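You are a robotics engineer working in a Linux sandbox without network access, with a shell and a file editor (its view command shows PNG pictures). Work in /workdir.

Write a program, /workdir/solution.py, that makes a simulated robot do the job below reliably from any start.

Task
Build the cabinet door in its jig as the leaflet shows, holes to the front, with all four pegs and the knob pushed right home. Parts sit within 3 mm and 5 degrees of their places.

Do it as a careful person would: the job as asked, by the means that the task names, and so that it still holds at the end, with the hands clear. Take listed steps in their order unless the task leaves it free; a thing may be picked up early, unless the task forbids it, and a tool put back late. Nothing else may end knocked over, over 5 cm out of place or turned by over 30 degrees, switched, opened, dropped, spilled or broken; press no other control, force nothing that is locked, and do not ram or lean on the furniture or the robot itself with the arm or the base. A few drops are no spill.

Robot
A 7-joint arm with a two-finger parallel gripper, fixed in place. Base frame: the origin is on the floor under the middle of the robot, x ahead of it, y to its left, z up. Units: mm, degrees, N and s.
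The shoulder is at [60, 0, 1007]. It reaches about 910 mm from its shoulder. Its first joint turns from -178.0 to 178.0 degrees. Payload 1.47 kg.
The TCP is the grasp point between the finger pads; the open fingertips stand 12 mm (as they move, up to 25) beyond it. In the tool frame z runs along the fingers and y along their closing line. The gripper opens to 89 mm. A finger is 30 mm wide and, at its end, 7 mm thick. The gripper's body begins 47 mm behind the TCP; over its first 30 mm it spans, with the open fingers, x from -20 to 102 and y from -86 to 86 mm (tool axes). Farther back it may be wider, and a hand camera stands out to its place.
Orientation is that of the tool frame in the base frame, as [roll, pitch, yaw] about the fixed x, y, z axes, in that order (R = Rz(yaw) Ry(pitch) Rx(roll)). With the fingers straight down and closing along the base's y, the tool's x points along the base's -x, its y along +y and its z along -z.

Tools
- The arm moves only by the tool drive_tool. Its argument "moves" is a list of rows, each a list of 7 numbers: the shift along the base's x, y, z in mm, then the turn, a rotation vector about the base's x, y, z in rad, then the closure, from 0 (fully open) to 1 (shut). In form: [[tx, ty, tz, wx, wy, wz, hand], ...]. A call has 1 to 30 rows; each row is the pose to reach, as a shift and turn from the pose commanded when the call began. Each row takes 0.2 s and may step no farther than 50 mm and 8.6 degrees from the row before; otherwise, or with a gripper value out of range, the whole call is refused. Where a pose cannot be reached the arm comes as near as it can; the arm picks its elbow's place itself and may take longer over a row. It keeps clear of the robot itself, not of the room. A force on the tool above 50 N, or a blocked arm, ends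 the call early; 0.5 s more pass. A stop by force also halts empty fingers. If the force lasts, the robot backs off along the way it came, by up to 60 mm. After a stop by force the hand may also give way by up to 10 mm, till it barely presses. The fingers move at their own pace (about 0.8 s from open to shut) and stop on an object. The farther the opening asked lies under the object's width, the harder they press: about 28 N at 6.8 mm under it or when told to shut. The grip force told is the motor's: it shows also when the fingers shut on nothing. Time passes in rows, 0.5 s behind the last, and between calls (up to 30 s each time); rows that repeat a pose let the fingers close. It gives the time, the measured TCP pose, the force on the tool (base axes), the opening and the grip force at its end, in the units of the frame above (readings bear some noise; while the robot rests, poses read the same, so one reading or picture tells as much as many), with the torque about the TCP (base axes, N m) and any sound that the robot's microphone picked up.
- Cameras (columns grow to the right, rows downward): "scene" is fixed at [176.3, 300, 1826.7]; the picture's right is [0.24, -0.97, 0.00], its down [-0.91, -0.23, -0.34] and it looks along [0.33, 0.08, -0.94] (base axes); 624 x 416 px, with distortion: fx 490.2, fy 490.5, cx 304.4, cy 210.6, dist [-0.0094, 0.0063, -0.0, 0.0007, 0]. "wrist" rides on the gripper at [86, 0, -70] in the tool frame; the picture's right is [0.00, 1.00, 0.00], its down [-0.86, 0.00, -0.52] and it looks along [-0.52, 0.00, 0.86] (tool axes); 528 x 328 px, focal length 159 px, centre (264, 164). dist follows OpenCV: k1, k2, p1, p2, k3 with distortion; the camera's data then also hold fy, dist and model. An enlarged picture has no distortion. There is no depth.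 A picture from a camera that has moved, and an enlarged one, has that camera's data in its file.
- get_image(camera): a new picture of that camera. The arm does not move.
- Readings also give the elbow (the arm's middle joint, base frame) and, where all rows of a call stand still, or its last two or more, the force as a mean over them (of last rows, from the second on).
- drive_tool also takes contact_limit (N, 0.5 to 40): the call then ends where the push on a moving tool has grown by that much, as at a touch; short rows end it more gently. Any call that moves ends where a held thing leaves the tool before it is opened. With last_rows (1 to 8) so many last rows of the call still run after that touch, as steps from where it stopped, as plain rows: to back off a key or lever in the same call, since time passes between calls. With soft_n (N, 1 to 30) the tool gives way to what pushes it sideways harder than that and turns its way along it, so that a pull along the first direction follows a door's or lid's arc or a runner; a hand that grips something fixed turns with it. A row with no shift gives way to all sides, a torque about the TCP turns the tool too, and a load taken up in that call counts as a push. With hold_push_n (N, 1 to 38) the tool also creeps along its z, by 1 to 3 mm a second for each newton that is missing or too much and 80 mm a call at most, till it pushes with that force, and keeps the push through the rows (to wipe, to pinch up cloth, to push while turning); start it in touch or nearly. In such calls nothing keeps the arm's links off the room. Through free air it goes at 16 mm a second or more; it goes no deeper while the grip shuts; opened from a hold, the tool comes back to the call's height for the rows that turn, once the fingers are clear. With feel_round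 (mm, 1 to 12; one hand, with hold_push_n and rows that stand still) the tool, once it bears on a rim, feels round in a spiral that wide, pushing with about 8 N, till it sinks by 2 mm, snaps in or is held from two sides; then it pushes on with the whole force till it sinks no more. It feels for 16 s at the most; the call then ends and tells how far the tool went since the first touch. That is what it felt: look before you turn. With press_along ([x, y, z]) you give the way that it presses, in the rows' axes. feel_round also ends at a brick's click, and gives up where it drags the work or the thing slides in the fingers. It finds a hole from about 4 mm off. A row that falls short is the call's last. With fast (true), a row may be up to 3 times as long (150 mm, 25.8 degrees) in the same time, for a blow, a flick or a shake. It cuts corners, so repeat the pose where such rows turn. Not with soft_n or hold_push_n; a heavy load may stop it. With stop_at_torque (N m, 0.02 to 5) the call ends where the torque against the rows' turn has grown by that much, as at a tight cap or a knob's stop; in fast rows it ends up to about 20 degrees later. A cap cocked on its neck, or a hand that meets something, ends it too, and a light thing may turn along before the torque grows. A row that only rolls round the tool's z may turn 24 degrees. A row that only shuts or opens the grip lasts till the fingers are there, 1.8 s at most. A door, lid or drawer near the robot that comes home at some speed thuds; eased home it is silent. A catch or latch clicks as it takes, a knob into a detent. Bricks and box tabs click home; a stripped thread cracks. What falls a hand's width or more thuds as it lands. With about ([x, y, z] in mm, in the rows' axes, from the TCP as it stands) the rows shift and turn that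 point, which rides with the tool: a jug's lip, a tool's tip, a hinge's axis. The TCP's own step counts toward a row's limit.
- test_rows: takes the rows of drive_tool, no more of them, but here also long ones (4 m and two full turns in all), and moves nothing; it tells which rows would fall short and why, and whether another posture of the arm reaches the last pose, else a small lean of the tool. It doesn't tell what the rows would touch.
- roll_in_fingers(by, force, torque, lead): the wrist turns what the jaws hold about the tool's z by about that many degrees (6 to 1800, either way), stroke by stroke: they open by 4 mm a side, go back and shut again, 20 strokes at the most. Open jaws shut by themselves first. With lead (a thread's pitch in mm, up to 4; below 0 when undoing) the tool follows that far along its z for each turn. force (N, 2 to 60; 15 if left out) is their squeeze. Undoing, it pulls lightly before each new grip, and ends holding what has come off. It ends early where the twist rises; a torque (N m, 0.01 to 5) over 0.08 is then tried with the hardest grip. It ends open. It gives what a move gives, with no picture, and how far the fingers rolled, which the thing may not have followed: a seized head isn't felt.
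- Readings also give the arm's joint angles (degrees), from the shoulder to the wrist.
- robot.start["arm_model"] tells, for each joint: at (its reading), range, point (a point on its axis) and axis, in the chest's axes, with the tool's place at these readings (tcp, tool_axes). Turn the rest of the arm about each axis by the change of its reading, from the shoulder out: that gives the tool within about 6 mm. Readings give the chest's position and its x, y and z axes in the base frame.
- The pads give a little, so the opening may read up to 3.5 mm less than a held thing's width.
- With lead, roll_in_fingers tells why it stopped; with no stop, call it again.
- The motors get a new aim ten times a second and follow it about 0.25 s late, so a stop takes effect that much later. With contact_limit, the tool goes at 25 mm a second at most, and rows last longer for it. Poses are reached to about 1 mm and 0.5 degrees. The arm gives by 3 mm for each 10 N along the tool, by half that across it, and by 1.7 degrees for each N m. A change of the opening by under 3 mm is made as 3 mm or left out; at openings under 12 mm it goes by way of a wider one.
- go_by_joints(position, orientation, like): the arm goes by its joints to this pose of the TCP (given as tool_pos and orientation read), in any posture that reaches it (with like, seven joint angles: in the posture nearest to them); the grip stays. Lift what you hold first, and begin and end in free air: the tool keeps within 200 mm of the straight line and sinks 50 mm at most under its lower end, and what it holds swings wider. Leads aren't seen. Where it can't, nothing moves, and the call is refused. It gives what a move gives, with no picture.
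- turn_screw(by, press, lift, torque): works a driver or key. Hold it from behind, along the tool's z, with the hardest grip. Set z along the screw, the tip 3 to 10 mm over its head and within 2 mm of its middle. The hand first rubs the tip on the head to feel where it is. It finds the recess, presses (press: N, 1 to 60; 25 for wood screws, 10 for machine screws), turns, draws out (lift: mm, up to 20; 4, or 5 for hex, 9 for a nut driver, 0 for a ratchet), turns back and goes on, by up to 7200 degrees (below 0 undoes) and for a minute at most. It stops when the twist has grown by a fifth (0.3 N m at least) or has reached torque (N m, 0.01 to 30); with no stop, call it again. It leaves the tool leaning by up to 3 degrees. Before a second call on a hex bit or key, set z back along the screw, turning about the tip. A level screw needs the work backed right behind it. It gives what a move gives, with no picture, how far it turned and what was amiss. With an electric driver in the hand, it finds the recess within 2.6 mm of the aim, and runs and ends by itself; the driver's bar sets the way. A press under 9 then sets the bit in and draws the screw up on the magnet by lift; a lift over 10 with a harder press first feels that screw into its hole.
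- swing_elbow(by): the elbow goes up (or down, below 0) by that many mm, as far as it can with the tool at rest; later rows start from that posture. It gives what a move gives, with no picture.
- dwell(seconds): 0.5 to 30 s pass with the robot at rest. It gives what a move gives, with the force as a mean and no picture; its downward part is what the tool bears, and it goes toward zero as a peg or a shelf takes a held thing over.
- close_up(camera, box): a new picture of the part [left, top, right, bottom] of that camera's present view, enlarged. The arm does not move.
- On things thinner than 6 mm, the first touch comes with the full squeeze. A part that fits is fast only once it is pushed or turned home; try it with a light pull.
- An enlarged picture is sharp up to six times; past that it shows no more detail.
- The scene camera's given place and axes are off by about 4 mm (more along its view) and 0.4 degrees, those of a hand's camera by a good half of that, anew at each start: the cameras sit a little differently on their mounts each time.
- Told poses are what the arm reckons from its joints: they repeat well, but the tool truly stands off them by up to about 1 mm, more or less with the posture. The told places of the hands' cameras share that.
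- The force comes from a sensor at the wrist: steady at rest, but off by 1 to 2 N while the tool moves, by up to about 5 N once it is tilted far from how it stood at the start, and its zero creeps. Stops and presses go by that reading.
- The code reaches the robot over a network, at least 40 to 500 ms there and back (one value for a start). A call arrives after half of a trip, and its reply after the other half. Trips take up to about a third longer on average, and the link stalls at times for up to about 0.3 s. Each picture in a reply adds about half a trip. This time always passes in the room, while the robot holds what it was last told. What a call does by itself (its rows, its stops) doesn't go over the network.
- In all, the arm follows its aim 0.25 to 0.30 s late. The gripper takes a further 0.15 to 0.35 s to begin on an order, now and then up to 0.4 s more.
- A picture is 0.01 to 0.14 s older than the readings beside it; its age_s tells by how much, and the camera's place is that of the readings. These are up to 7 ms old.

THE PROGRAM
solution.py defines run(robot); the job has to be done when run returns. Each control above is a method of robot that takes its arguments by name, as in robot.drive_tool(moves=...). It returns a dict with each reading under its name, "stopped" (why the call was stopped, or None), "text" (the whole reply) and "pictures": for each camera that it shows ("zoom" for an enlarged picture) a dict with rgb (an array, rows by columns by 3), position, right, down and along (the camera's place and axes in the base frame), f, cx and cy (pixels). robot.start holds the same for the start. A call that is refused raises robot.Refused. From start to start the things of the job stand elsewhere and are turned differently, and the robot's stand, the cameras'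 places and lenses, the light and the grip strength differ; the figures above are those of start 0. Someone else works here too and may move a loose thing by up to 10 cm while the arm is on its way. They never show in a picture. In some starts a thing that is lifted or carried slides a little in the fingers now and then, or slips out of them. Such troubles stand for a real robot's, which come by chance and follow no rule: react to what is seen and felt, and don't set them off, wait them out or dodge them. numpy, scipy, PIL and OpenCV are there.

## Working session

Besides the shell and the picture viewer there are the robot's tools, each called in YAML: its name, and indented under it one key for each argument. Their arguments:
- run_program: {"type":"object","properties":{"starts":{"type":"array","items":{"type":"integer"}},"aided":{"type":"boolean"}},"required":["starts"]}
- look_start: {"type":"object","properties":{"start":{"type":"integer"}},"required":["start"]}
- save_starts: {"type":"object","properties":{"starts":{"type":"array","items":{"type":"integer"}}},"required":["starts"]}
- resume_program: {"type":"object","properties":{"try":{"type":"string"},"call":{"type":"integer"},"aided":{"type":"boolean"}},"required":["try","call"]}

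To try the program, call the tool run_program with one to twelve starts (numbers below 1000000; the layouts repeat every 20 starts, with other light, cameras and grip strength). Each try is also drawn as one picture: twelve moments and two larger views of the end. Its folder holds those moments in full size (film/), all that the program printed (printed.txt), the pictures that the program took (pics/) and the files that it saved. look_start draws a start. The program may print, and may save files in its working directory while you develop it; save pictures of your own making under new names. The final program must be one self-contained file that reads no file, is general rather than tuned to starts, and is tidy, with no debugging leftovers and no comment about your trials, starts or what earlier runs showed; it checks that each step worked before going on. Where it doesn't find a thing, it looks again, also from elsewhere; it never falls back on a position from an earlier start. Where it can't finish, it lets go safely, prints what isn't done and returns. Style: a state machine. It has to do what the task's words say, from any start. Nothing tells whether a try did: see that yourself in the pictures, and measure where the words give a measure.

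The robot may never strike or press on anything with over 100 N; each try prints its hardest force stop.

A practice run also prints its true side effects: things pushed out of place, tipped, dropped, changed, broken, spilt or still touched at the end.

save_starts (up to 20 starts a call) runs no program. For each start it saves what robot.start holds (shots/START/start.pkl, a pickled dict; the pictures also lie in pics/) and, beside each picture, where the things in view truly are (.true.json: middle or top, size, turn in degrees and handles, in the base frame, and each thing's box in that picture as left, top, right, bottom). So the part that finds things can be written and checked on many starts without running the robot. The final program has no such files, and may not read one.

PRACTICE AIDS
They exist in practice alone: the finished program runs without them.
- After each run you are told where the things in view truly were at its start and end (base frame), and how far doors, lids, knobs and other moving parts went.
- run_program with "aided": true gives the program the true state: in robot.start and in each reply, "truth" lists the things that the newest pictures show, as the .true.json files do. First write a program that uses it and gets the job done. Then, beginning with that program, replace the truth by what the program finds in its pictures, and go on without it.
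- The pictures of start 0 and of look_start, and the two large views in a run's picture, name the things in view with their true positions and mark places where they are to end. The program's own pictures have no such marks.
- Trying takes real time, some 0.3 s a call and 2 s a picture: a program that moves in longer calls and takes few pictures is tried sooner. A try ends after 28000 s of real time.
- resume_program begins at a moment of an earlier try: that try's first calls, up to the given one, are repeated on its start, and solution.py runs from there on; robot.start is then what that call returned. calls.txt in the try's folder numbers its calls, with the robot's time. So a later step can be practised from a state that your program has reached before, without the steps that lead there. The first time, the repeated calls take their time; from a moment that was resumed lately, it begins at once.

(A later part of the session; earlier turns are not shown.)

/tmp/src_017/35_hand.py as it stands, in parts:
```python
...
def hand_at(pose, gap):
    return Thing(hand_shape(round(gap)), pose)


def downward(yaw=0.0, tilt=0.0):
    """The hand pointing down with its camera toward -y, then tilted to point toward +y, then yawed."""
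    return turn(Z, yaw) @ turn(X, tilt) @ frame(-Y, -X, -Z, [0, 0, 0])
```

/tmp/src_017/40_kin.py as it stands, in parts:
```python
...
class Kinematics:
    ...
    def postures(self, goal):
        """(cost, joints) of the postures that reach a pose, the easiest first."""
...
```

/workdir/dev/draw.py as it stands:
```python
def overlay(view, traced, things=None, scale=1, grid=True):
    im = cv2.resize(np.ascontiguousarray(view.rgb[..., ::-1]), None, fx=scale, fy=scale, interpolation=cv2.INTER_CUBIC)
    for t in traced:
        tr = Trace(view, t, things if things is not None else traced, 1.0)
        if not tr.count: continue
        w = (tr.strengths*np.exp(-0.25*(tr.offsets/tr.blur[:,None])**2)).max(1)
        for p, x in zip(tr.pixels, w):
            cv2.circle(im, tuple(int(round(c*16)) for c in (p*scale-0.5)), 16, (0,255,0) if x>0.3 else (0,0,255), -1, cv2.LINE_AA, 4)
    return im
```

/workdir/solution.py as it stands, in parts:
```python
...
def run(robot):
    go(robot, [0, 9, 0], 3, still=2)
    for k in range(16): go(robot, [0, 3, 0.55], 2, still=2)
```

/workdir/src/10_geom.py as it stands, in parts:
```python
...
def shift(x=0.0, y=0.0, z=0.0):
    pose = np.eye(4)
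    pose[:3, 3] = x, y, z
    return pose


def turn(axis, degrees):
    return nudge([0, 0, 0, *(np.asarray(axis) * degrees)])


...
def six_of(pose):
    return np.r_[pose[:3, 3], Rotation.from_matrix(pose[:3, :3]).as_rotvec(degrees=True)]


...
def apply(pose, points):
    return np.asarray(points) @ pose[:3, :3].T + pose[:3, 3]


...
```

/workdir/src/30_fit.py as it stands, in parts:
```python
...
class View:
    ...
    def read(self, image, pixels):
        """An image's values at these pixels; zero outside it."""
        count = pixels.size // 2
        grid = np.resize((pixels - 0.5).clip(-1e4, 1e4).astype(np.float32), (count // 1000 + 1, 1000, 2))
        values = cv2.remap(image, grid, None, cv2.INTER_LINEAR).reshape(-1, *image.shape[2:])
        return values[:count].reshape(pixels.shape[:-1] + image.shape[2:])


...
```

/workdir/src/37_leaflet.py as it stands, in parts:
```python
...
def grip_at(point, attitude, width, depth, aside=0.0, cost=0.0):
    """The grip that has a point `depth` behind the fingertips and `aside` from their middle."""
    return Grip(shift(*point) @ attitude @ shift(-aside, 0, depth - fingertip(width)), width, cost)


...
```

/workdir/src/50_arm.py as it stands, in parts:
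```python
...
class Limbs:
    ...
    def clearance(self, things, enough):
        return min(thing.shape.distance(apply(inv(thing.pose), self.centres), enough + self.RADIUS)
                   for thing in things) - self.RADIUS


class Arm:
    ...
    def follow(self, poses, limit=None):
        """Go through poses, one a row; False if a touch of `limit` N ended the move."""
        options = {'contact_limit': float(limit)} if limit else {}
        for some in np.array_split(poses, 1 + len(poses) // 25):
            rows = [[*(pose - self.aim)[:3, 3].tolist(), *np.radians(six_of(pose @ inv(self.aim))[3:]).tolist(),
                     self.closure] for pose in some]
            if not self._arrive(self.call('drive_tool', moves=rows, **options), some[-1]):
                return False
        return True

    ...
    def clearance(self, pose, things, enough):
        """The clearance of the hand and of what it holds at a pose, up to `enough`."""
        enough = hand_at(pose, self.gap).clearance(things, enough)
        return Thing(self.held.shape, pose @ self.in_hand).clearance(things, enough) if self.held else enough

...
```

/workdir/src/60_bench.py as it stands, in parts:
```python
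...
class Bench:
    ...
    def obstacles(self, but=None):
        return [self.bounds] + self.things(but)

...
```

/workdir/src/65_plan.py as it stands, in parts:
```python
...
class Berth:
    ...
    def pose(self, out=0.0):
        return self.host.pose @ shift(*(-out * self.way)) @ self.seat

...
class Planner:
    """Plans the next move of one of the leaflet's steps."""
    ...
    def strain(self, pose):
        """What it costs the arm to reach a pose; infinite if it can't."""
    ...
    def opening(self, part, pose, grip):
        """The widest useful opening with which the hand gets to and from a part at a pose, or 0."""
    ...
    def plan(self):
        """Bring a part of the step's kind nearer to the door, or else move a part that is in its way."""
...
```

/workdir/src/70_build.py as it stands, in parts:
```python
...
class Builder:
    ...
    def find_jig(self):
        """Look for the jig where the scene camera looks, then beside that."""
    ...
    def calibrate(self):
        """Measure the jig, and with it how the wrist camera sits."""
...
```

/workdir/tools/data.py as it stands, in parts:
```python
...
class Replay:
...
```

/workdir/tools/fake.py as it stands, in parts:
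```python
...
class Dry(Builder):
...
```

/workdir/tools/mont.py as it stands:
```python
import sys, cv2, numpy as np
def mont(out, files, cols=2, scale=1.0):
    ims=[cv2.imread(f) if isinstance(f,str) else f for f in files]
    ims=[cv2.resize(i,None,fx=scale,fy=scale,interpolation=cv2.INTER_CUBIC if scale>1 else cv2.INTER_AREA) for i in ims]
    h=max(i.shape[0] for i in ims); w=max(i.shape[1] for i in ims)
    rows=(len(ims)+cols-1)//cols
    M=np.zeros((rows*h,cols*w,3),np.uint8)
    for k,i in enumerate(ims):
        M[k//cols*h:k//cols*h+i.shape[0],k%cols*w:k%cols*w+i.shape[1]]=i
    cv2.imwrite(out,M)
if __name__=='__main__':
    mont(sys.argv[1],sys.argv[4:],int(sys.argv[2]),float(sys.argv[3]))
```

```bash
cd /workdir && cat > /tmp/a.py <<'E'
exec(open('/workdir/tools/data.py').read())
_pc=Planner.placing_cost
def pc(self,part,grip,berth,short=0.0):
    c=_pc(self,part,grip,berth,short)
    if short==5 and part.shape is PANEL:
        tool=berth.pose(short)@grip.pose
        print(self.arm.robot.k,'cost',c,'opening',self.opening(part,berth.pose(short),grip),'clear',hand_at(tool,13).clearance(self.bench.obstacles(but=part),20),[self.strain(p@grip.pose) for p in (berth.porch,berth.pose(berth.mouth+STAND_OFF),berth.pose(berth.mouth+STAND_OFF+8))],[j.round() for _,j in self.arm.kinematics.postures(berth.pose(berth.mouth+STAND_OFF)@grip.pose)])
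    return c
Planner.placing_cost=pc
r=Replay('019_start20'); r.calls=r.calls[:300]
try: run(r)
except EndOfRecord: pass
E
OMP_NUM_THREADS=1 python3 /tmp/a.py; sed -n '347,405p' runs/019_start20/log.txt | grep -E "M0|==|TRUE door|touch" | sed "s/'contact_limit': /L/; s/drive //; s/  */ /g; s/\[ /[/g; s/ \]/]/g" | cut -c1-150
```

```text
140 cost inf opening 22.1 clear 19.27253154354831 [0.0, np.float64(1.467746569237983), inf] [array([ 47.,  42.,   8.,  40.,   5.,  95., -82.])]
fit: the left panel has slid too far in the fingers
175 cost inf opening 22.1 clear 11.017252706828646 [0.0, np.float64(1.5559043811533382), inf] [array([ 44.,  43.,  12.,  40.,   8.,  95., -82.])]
fit: the left panel has slid too far in the fingers
214 cost 1.7297325435684296 opening 22.1 clear 8.720949738634896 [0.0, np.float64(1.7297325435684296), np.float64(1.7297325435684296)] [array([ 45.,  42.,  10.,  42.,   8.,  94., -82.])]
240 cost inf opening 22.1 clear 19.912113154001474 [0.0, inf, inf] []
fit: the right panel has slid too far in the fingers
288 cost 0.04602938006297208 opening 22.1 clear 9.100521011953418 [0.0, 0.0, np.float64(0.04602938006297208)] [array([52., 42., -8., 43., -9., 96., 90.])]
== grasp right panel cpu 75 grip w6 c1 gap 22 [0.01 -0.01 -1.] HOME
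 TRUE door panel [259.3 27.1 70.3] y0 t90
 TRUE door panel [259.3 27.1 106.3] y0 t90
== carry right panel cpu 75 
 TRUE door panel [233.3 -44.4 230.3] y0 t90
 TRUE door panel [62.2 -49.2 286.3] y0 t90
 TRUE door panel [61.5 -48.5 286.3] y0 t90
 M034 sight 0.72 PANEL at [62.5 -50. 285.7] d [-1.2 0. -6.6] [-0.1 0.2 -0.] err [0.3 -0.7 -0.6] host [-0.1 -0.5 0.4 -0.4 -0. 0.] proud 145.5
== fit right panel cpu 76 
== recover right panel cpu 76 
== carry right panel cpu 76 
 TRUE door panel [155. -75.1 268.3] y90 t91
 TRUE door panel [232.2 -115.1 249.3] y-180 t89
 TRUE door panel [260.2 -44.3 125.3] y-180 t89
 TRUE door panel [259.5 -45. 124.3] y-180 t89
 TRUE door panel [259.5 -45. 125.3] y-180 t89
 M035 sight 0.64 PANEL at [259. -46. 125.] d [-1. -0.4 0.3] [-0.2 0.2 -0.2] err [-0.5 -1. -0.3] host [-1.5 0.7 -0.5 -0.3 -0. -0.1] proud 56.5
== fit right panel cpu 78 
 TRUE door panel [260.2 -42.9 103.3] y-180 t90
 TRUE door panel [260.2 -42.9 104.3] y-180 t90
 M036 sight 0.63 PANEL at [259.7 -43.8 104.1] d [0.6 0.5 0.5] [-0.1 -0. -0.1] err [-0.5 -0.9 -0.3] host [-0.9 1. -0.6 -0.2 -0. -0.1] proud 35.6
 TRUE door panel [259.5 -43.6 103.3] y-180 t90
 #252 t427 n2 [-0. 0.2 -38.] r0 {L6.0} -> [259.2 -44.4 107.2] F [0 0 0] gap 6.1 stopped in row 2: touch 
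 TRUE door panel [260.2 -42.9 70.3] y-180 t90
== release right panel cpu 78 
 TRUE door panel [259.5 -46.4 69.3] y-180 t86
== approach right panel cpu 78 
 M037 confirm False 15/ 16 32/ 29/ 30/ 18/ PANEL at [259.4 -44.3 68.4] d [0. 0. 0.] [0. 0. 0.] err [-0.1 2.2 -0.9]
== look_around right panel cpu 79 
 M038 stock 7 mounts [array([-0.4, -0.3, -2.2, -0. , -0.1, -0.2]), array([5.8, 6.1, 0.4, 0.2, -0.3, 0.4])] 
== approach right panel cpu 92 
```

```bash
cd /workdir && cat > /tmp/a.py <<'E'
__name__='x'
exec(open('/workdir/tools/fake.py').read())
for lay in (0,14,17):
  b=Dry(lay); B=b.bench; K=b.arm.kinematics
  for k in (4,5):
    s=b.steps[k]
    for yaw in (-90,90):
      row=[]
      for tilt in range(-60,61,15):
        g=grip_at([0,0,62.5],downward(yaw,tilt),6,46)
        top=max([o for o in range(100,260,5) if K.postures(B.jig.pose@shift(z=o)@s.seat@g.pose)],default=0)
        row.append(top-153)
      print(lay,s.name,yaw,row)
E
OMP_NUM_THREADS=1 python3 /tmp/a.py
```

```text
0 left panel -90 [102, 62, 27, 2, -23, -43, -153, -153, -153]
0 left panel 90 [-153, -153, -153, -43, -23, 2, 27, 62, 102]
0 right panel -90 [22, 2, -8, -8, -8, 2, 12, 32, 57]
0 right panel 90 [57, 32, 12, 2, -8, -8, -8, 2, 17]
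14 left panel -90 [-3, -13, -18, -13, -8, 2, 17, 42, 72]
14 left panel 90 [72, 42, 17, 2, -8, -13, -18, -13, -3]
14 right panel -90 [-153, -153, -153, -153, -48, -13, 27, 72, 102]
14 right panel 90 [102, 72, 27, -13, -48, -153, -153, -153, -153]
17 left panel -90 [102, 62, 27, 2, -23, -43, -153, -153, -153]
17 left panel 90 [-153, -153, -153, -43, -23, 2, 27, 62, 102]
17 right panel -90 [22, 2, -8, -8, -8, 2, 12, 32, 57]
17 right panel 90 [57, 32, 12, 2, -8, -8, -8, 2, 22]
```

```bash
cd /workdir && for r in 18 19 20 22; do grep confirm runs/019_start$r/log.txt | head -17 | sed -E 's/ at \[[^]]*\]//; s/  */ /g; s/\[ /[/g; s/ \]/]/g; s/confirm //; s/True //' | cut -c1-130; echo; done
```

```text
 M002 78/ 74 HINGE_STILE d [0.6 -0.3 0.2] [0. 0. -0.1] ERR [-0.7 -0.2 3.1]
 M006 67/ 67 END_RAIL d [0.7 -1.4 0.] [-0.1 0.3 -1.1] ERR [-1.4 -0.2 2.5]
 M010 55/ 55 55/ 55 0/ 43/ 55 0/ MIDDLE_RAIL d [0.2 -2. -0.5] [-0.3 0.6 -0.2] err [-0.8 -0.4 2.]
 M014 67/ 68 END_RAIL d [0.1 -1.4 -0.4] [0.2 0.2 -0.2] ERR [-1.4 0.6 2.3]
 M018 62/ 66 PANEL d [-0. 1.7 -0.5] [0.4 -0.1 0.] ERR [-0.6 1.3 2.8]
 M022 72/ 54 PANEL d [-1.4 1.4 1.2] [0.1 0.9 -0.] ERR [-1.1 1.1 4.4]
 M026 87/ 81 KNOB_STILE d [0.2 0.6 0.4] [-0.1 -0. -0.1] ERR [-1.2 0.9 3.1]
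 M030 81/ 80 PEG d [0.7 -0.7 0.7] [0.1 -0. 0.] ERR [0.5 -1. 2.9]
 M034 79/ PEG d [0.4 -0.6 0.7] [0.5 0.8 0.1] ERR [0.3 -1.2 2.8]
 M041 94/ 92 PEG d [-0. 0.3 0.3] [0.9 -0.3 -0.1] ERR [-0.5 -0.4 2.6]
 M045 79/ 80 PEG d [0.7 0.8 0.5] [1.1 -1.3 0.] ERR [0.5 0. 2.5]
 M049 64/ 63 KNOB d [0.7 2.5 0.7] [-0.3 -1.2 -0.8] ERR [0.6 1.1 2.9]

 M002 70/ 67 HINGE_STILE d [0.8 -0.2 0.5] [-0.2 -0.1 -0.1] err [0.8 -0.5 0.9]
 M006 58/ 59 END_RAIL d [0. 0.6 -0.5] [0.1 0. -0.1] err [-0. -0.4 -0.4]
 M010 55/ 57 MIDDLE_RAIL d [0.6 0.1 -0.3] [0.1 -0. -0.4] err [0.2 -0. -0.3]
 M014 60/ 60 END_RAIL d [-0.1 0.2 -0.3] [-0. 0.4 -0.8] err [-0.5 -0.4 -0.2]
 M018 61/ 61 PANEL d [0.2 -0.5 -0.3] [0.2 0.1 -0.1] err [0.3 0.2 0.2]
 M022 62/ 61 PANEL d [-1.3 -0.3 -0.5] [-0. 1.1 0.] err [-1.2 1.1 1.1]
 M037 83/ 71 KNOB_STILE d [-0.5 0.3 1.] [0. -0.1 -0.1] err [-0.3 0. 1.1]
 M042 70/ PEG d [-0.5 -1. 0.6] [0.2 -1.5 -0.6] err [-0.3 -0.1 0.1]
 M046 80/ 79 PEG d [-0.7 -0.1 -0.3] [0.5 2.4 -0.6] err [0.2 1. -0.6]
 M050 75/ 75 PEG d [-0.4 0.4 -0.] [1.4 1.8 0.1] err [0.3 1.3 -0.3]
 M055 69/ 69 PEG d [-0.6 1.1 -0.5] [0.1 -0.4 -0.4] err [-0.2 1.1 -1.]
 M059 59/ 59 KNOB d [-0.6 -0.9 0.7] [-0.2 -0.1 0.7] err [-0. -0.4 -0.]

 M002 82/ 77 HINGE_STILE d [-0.1 -0.2 -0.3] [-0.1 0. 0.] err [0.5 -1.2 -0.5]
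 M006 59/ 61 END_RAIL d [1. -0.7 -0.4] [-0.2 -0.2 -0.4] err [1.4 -1.6 -1.1]
 M010 65/ 66 MIDDLE_RAIL d [0.7 -0.6 -0.3] [-0.2 -0.2 -0.1] err [0.5 -1.3 -1.3]
 M014 70/ 70 END_RAIL d [0.1 -0.5 -0.4] [-0.4 0.1 0.2] err [0.8 -0.8 -1.4]
 M018 0/ 0 0/ 28/ 42/ 0/ PANEL d [17.9 2.4 14.2] [1.2 -11.1 0.1] ERR [19.5 0.4 14.5]
 M023 65/ 44 PANEL d [0.7 0.1 0.9] [-1. -0.5 -0.1] ERR [0.9 -2.6 0.4]
 M029 67/ 67 PANEL d [-0.4 0. 1.3] [-0.9 -0.4 -0.1] ERR [2. -2.1 -0.7]
 M033 56/ 56 PANEL d [0.6 0.1 0.3] [-0.2 -0.6 0.1] err [1.7 -1.8 0.5]
 M037 False 15/ 16 32/ 29/ 30/ 18/ PANEL d [0. 0. 0.] [0. 0. 0.] err [-0.1 2.2 -0.9]
 M039 76/ 0 PANEL d [-1.1 0.7 0.] [0.1 -0. 0.] err [0.6 -1.6 -0.1]
 M044 74/ 80 KNOB_STILE d [0.9 -0.2 -0.4] [0.1 -0. -0.] err [1.6 -1.5 -0.6]
 M048 87/ 86 PEG d [-1.3 -0.5 0.3] [-0.1 0.5 0.1] err [-0.7 -2.3 -0.5]
 M056 81/ 80 PEG d [-1.6 -0.4 0.1] [-0. 1.8 0.2] ERR [-0.3 -2.8 -0.5]
 M073 88/ 83 PEG d [-1.6 -0.1 -0.1] [0.3 1.1 -0.2] err [-0.7 -1.7 -0.7]
 M089 80/ 82 PEG d [-1.3 -0.2 0.1] [0.2 -0.1 0.] err [-0.6 -2.3 -0.7]
 M104 92/ 90 PEG d [0.4 0.6 0.2] [-0.1 0.5 1.1] ERR [0. -2.4 -0.8]
 M124 69/ 37 PEG d [0.8 -0.8 1.6] [1.8 -1.8 0.4] err [1.3 -2. -0.3]

 M002 75/ 70 HINGE_STILE d [0.3 -0.7 0.4] [-0.2 -0. 0.] err [0.2 -0. 0.4]
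 M006 59/ 60 END_RAIL d [0.5 0.6 -0.6] [-0. -0.1 -0.1] err [-0.3 0.1 -0.8]
 M010 56/ 58 MIDDLE_RAIL d [0.6 0.4 -0.5] [-0. 0.1 0.1] err [-0.5 -0.6 -0.7]
 M014 62/ 62 END_RAIL d [1. 0.1 -0.9] [0.1 0.1 -0.4] err [-0.2 0.2 -0.9]
 M018 59/ 57 PANEL d [-0.3 -0.7 -0.3] [0.1 -0. 0.] err [-1.3 0.7 0.3]
 M022 False 0/ 0 29/ 0/ 0/ 0/ PANEL d [0. 0. 0.] [0. 0. 0.] err [-0.7 1.5 1.3]
 M024 68/ 60 PANEL d [0.8 -0.8 0.1] [-0.1 -0.3 0.2] err [0.2 0.6 0.9]
 M028 85/ 79 KNOB_STILE d [0.4 -0.2 0.4] [-0.1 -0. 0.] err [-0.3 0.5 0.4]
 M033 85/ 85 PEG d [-1. -0.6 -0.2] [-0.1 0.7 -0.2] err [-1.1 0.6 -0.8]
 M034 93/ 92 PEG d [-1.1 -1.5 0.1] [0.2 2.4 0.] err [-0.9 0.5 -0.3]
 M044 89/ 86 PEG d [0.1 -0.4 0.2] [-0.4 0.1 0.1] err [-1. 0.2 -0.6]
 M048 86/ 85 PEG d [-0.7 -0.9 0.1] [0.5 1.3 -0.3] err [-0.1 0.9 -0.3]
 M053 84/ 82 PEG d [-0.8 -0.2 -0.1] [0.1 0.2 -0.2] err [-0.8 0.6 -0.7]
 M058 67/ 67 KNOB d [-0.7 -0.7 1.5] [-0.2 0.1 1.] err [-0.2 1.1 1.2]
 M061 19/ 16 59/ 59 58/ 59 0/ 0/ KNOB d [-6.9 -0.4 0.4] [0.1 0.2 -0.1] err [0.1 -0.2 -0.2]
```

```bash
cd /workdir && cat > tools/replay.py <<'E'
exec(open('/workdir/tools/data.py').read())
NAMES={id(v):k for k,v in list(globals().items()) if isinstance(v,Shape)}
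def upto(run,n):
    """replay with the run's own source"""
    src=open(f'/workdir/runs/{run}/solution.py').read().split('# ======================= dev tracing')[0]
    g={'__name__':'__main__'}; exec(compile(src,'old','exec'),g); return g
E
cat > /tmp/a.py <<'E'
exec(open('/workdir/tools/data.py').read())
for run in sys.argv[1:]:
    r=Replay(run); b=Builder(r); b.find_jig(); b.calibrate(); J=b.bench.jig.pose
    m=[t for c in r.calls for t in c[2].get('truth',[]) if t['name']=='middle rail'][0]; R=turn(Z,m['yaw']); T=shift(*(np.array(m['centre'])-apply(R,[-245,-60,89])))@R
    print(run,six_of(inv(T)@J),six_of(b.eyes.mounts['wrist'].pose))
ims=[cv2.imread('runs/019_start20/m018.jpg'),cv2.imread('runs/019_start22/m022.jpg'),cv2.imread('runs/019_start20/m037.jpg')]
cv2.imwrite('v/a.png',np.hstack(ims))
E
OMP_NUM_THREADS=1 python3 /tmp/a.py 019_start{18,19,20,22}
```

```text
019_start18 [-0.3   0.75  2.27  0.    0.   -0.26] [-0.39 -0.21 -5.15 -0.06  0.05  0.27]
019_start19 [ 0.01  0.59 -0.3   0.    0.    0.13] [-1.26 -1.71  1.62 -0.1  -0.   -0.28]
019_start20 [ 0.51 -1.36 -1.34  0.    0.   -0.19] [-0.39 -0.32 -2.18 -0.   -0.05 -0.22]
019_start22 [-0.79  0.16 -0.43  0.    0.    0.22] [ 0.59 -0.4  -2.19  0.28 -0.02 -0.18]
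```

View /workdir/v/a.png

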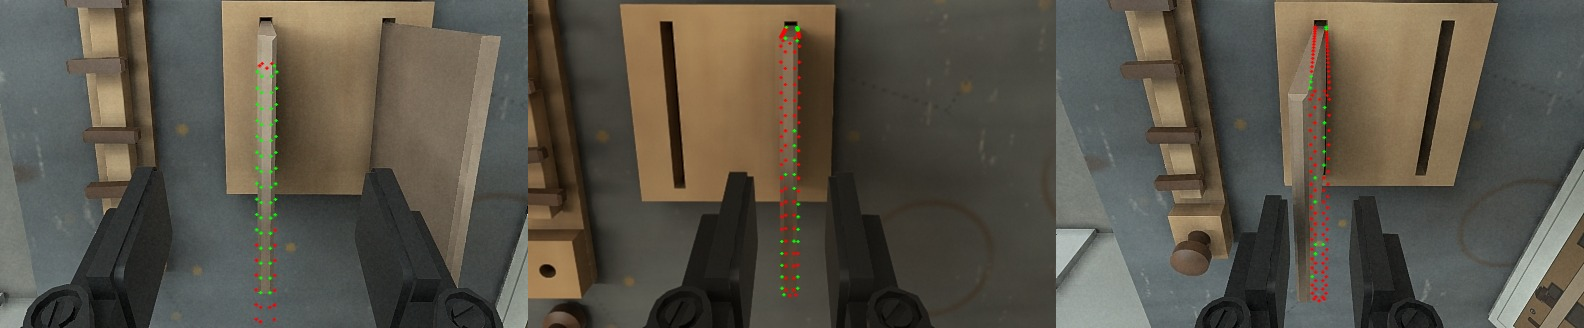

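```bash
cd /workdir
cat > tools/mksights.py <<'E'
# dump the inputs of every sight() of a run, by replaying it with its own source
exec(open('/workdir/tools/replay.py').read())
for run in sys.argv[1:]:
    g=upto(run,0); N={id(v):k for k,v in g.items() if isinstance(v,g['Shape'])}; out=[]; r=Replay(run); old=g['Builder'].sight
    def sight(self,part,*a):
        be=self.plan.berth; k=r.k; arm=self.arm
        d=dict(k=k,name=N[id(part.shape)],pose=part.pose,held=arm.held is part,tool=arm.pose,gap=arm.gap,joints=arm.joints,mounts={n:(m.pose,m.grey) for n,m in self.eyes.mounts.items()},
               fixtures=[(N[id(t.shape)],t.pose) for t in self.bench.fixtures.values()],door=[(N[id(t.shape)],t.pose) for t in self.bench.door],loose=[(N[id(t.shape)],t.pose) for t in self.bench.loose if t is not part],
               berth=(N.get(id(be.host.shape)),be.nominal,be.seat,be.way,be.mouth,be.lead,be.final))
        s=old(self,part,*a); d.update(share=s,result=part.pose,host=be.host.pose,calls=r.calls[k:r.k]); out.append(d); return s
    g['Builder'].sight=sight
    try: g['run'](r)
    except (EndOfRecord,AssertionError) as e: print('end',repr(e))
    pickle.dump((r.start,out),open(f'/workdir/runs/{run}/sights.pkl','wb')); print(run,len(out))
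E
export OMP_NUM_THREADS=1; (timeout 500 python3 tools/mksights.py 019_start20 > /tmp/s1 2>&1 &  timeout 500 python3 tools/mksights.py 019_start{18,19,22} > /tmp/s2 2>&1; wait); tail -n2 /tmp/s1; grep start /tmp/s2
```

```text
Not done: lower left peg, lower right peg, upper left peg, upper right peg, knob
019_start20 106
019_start18 37
019_start19 49
019_start22 47
```

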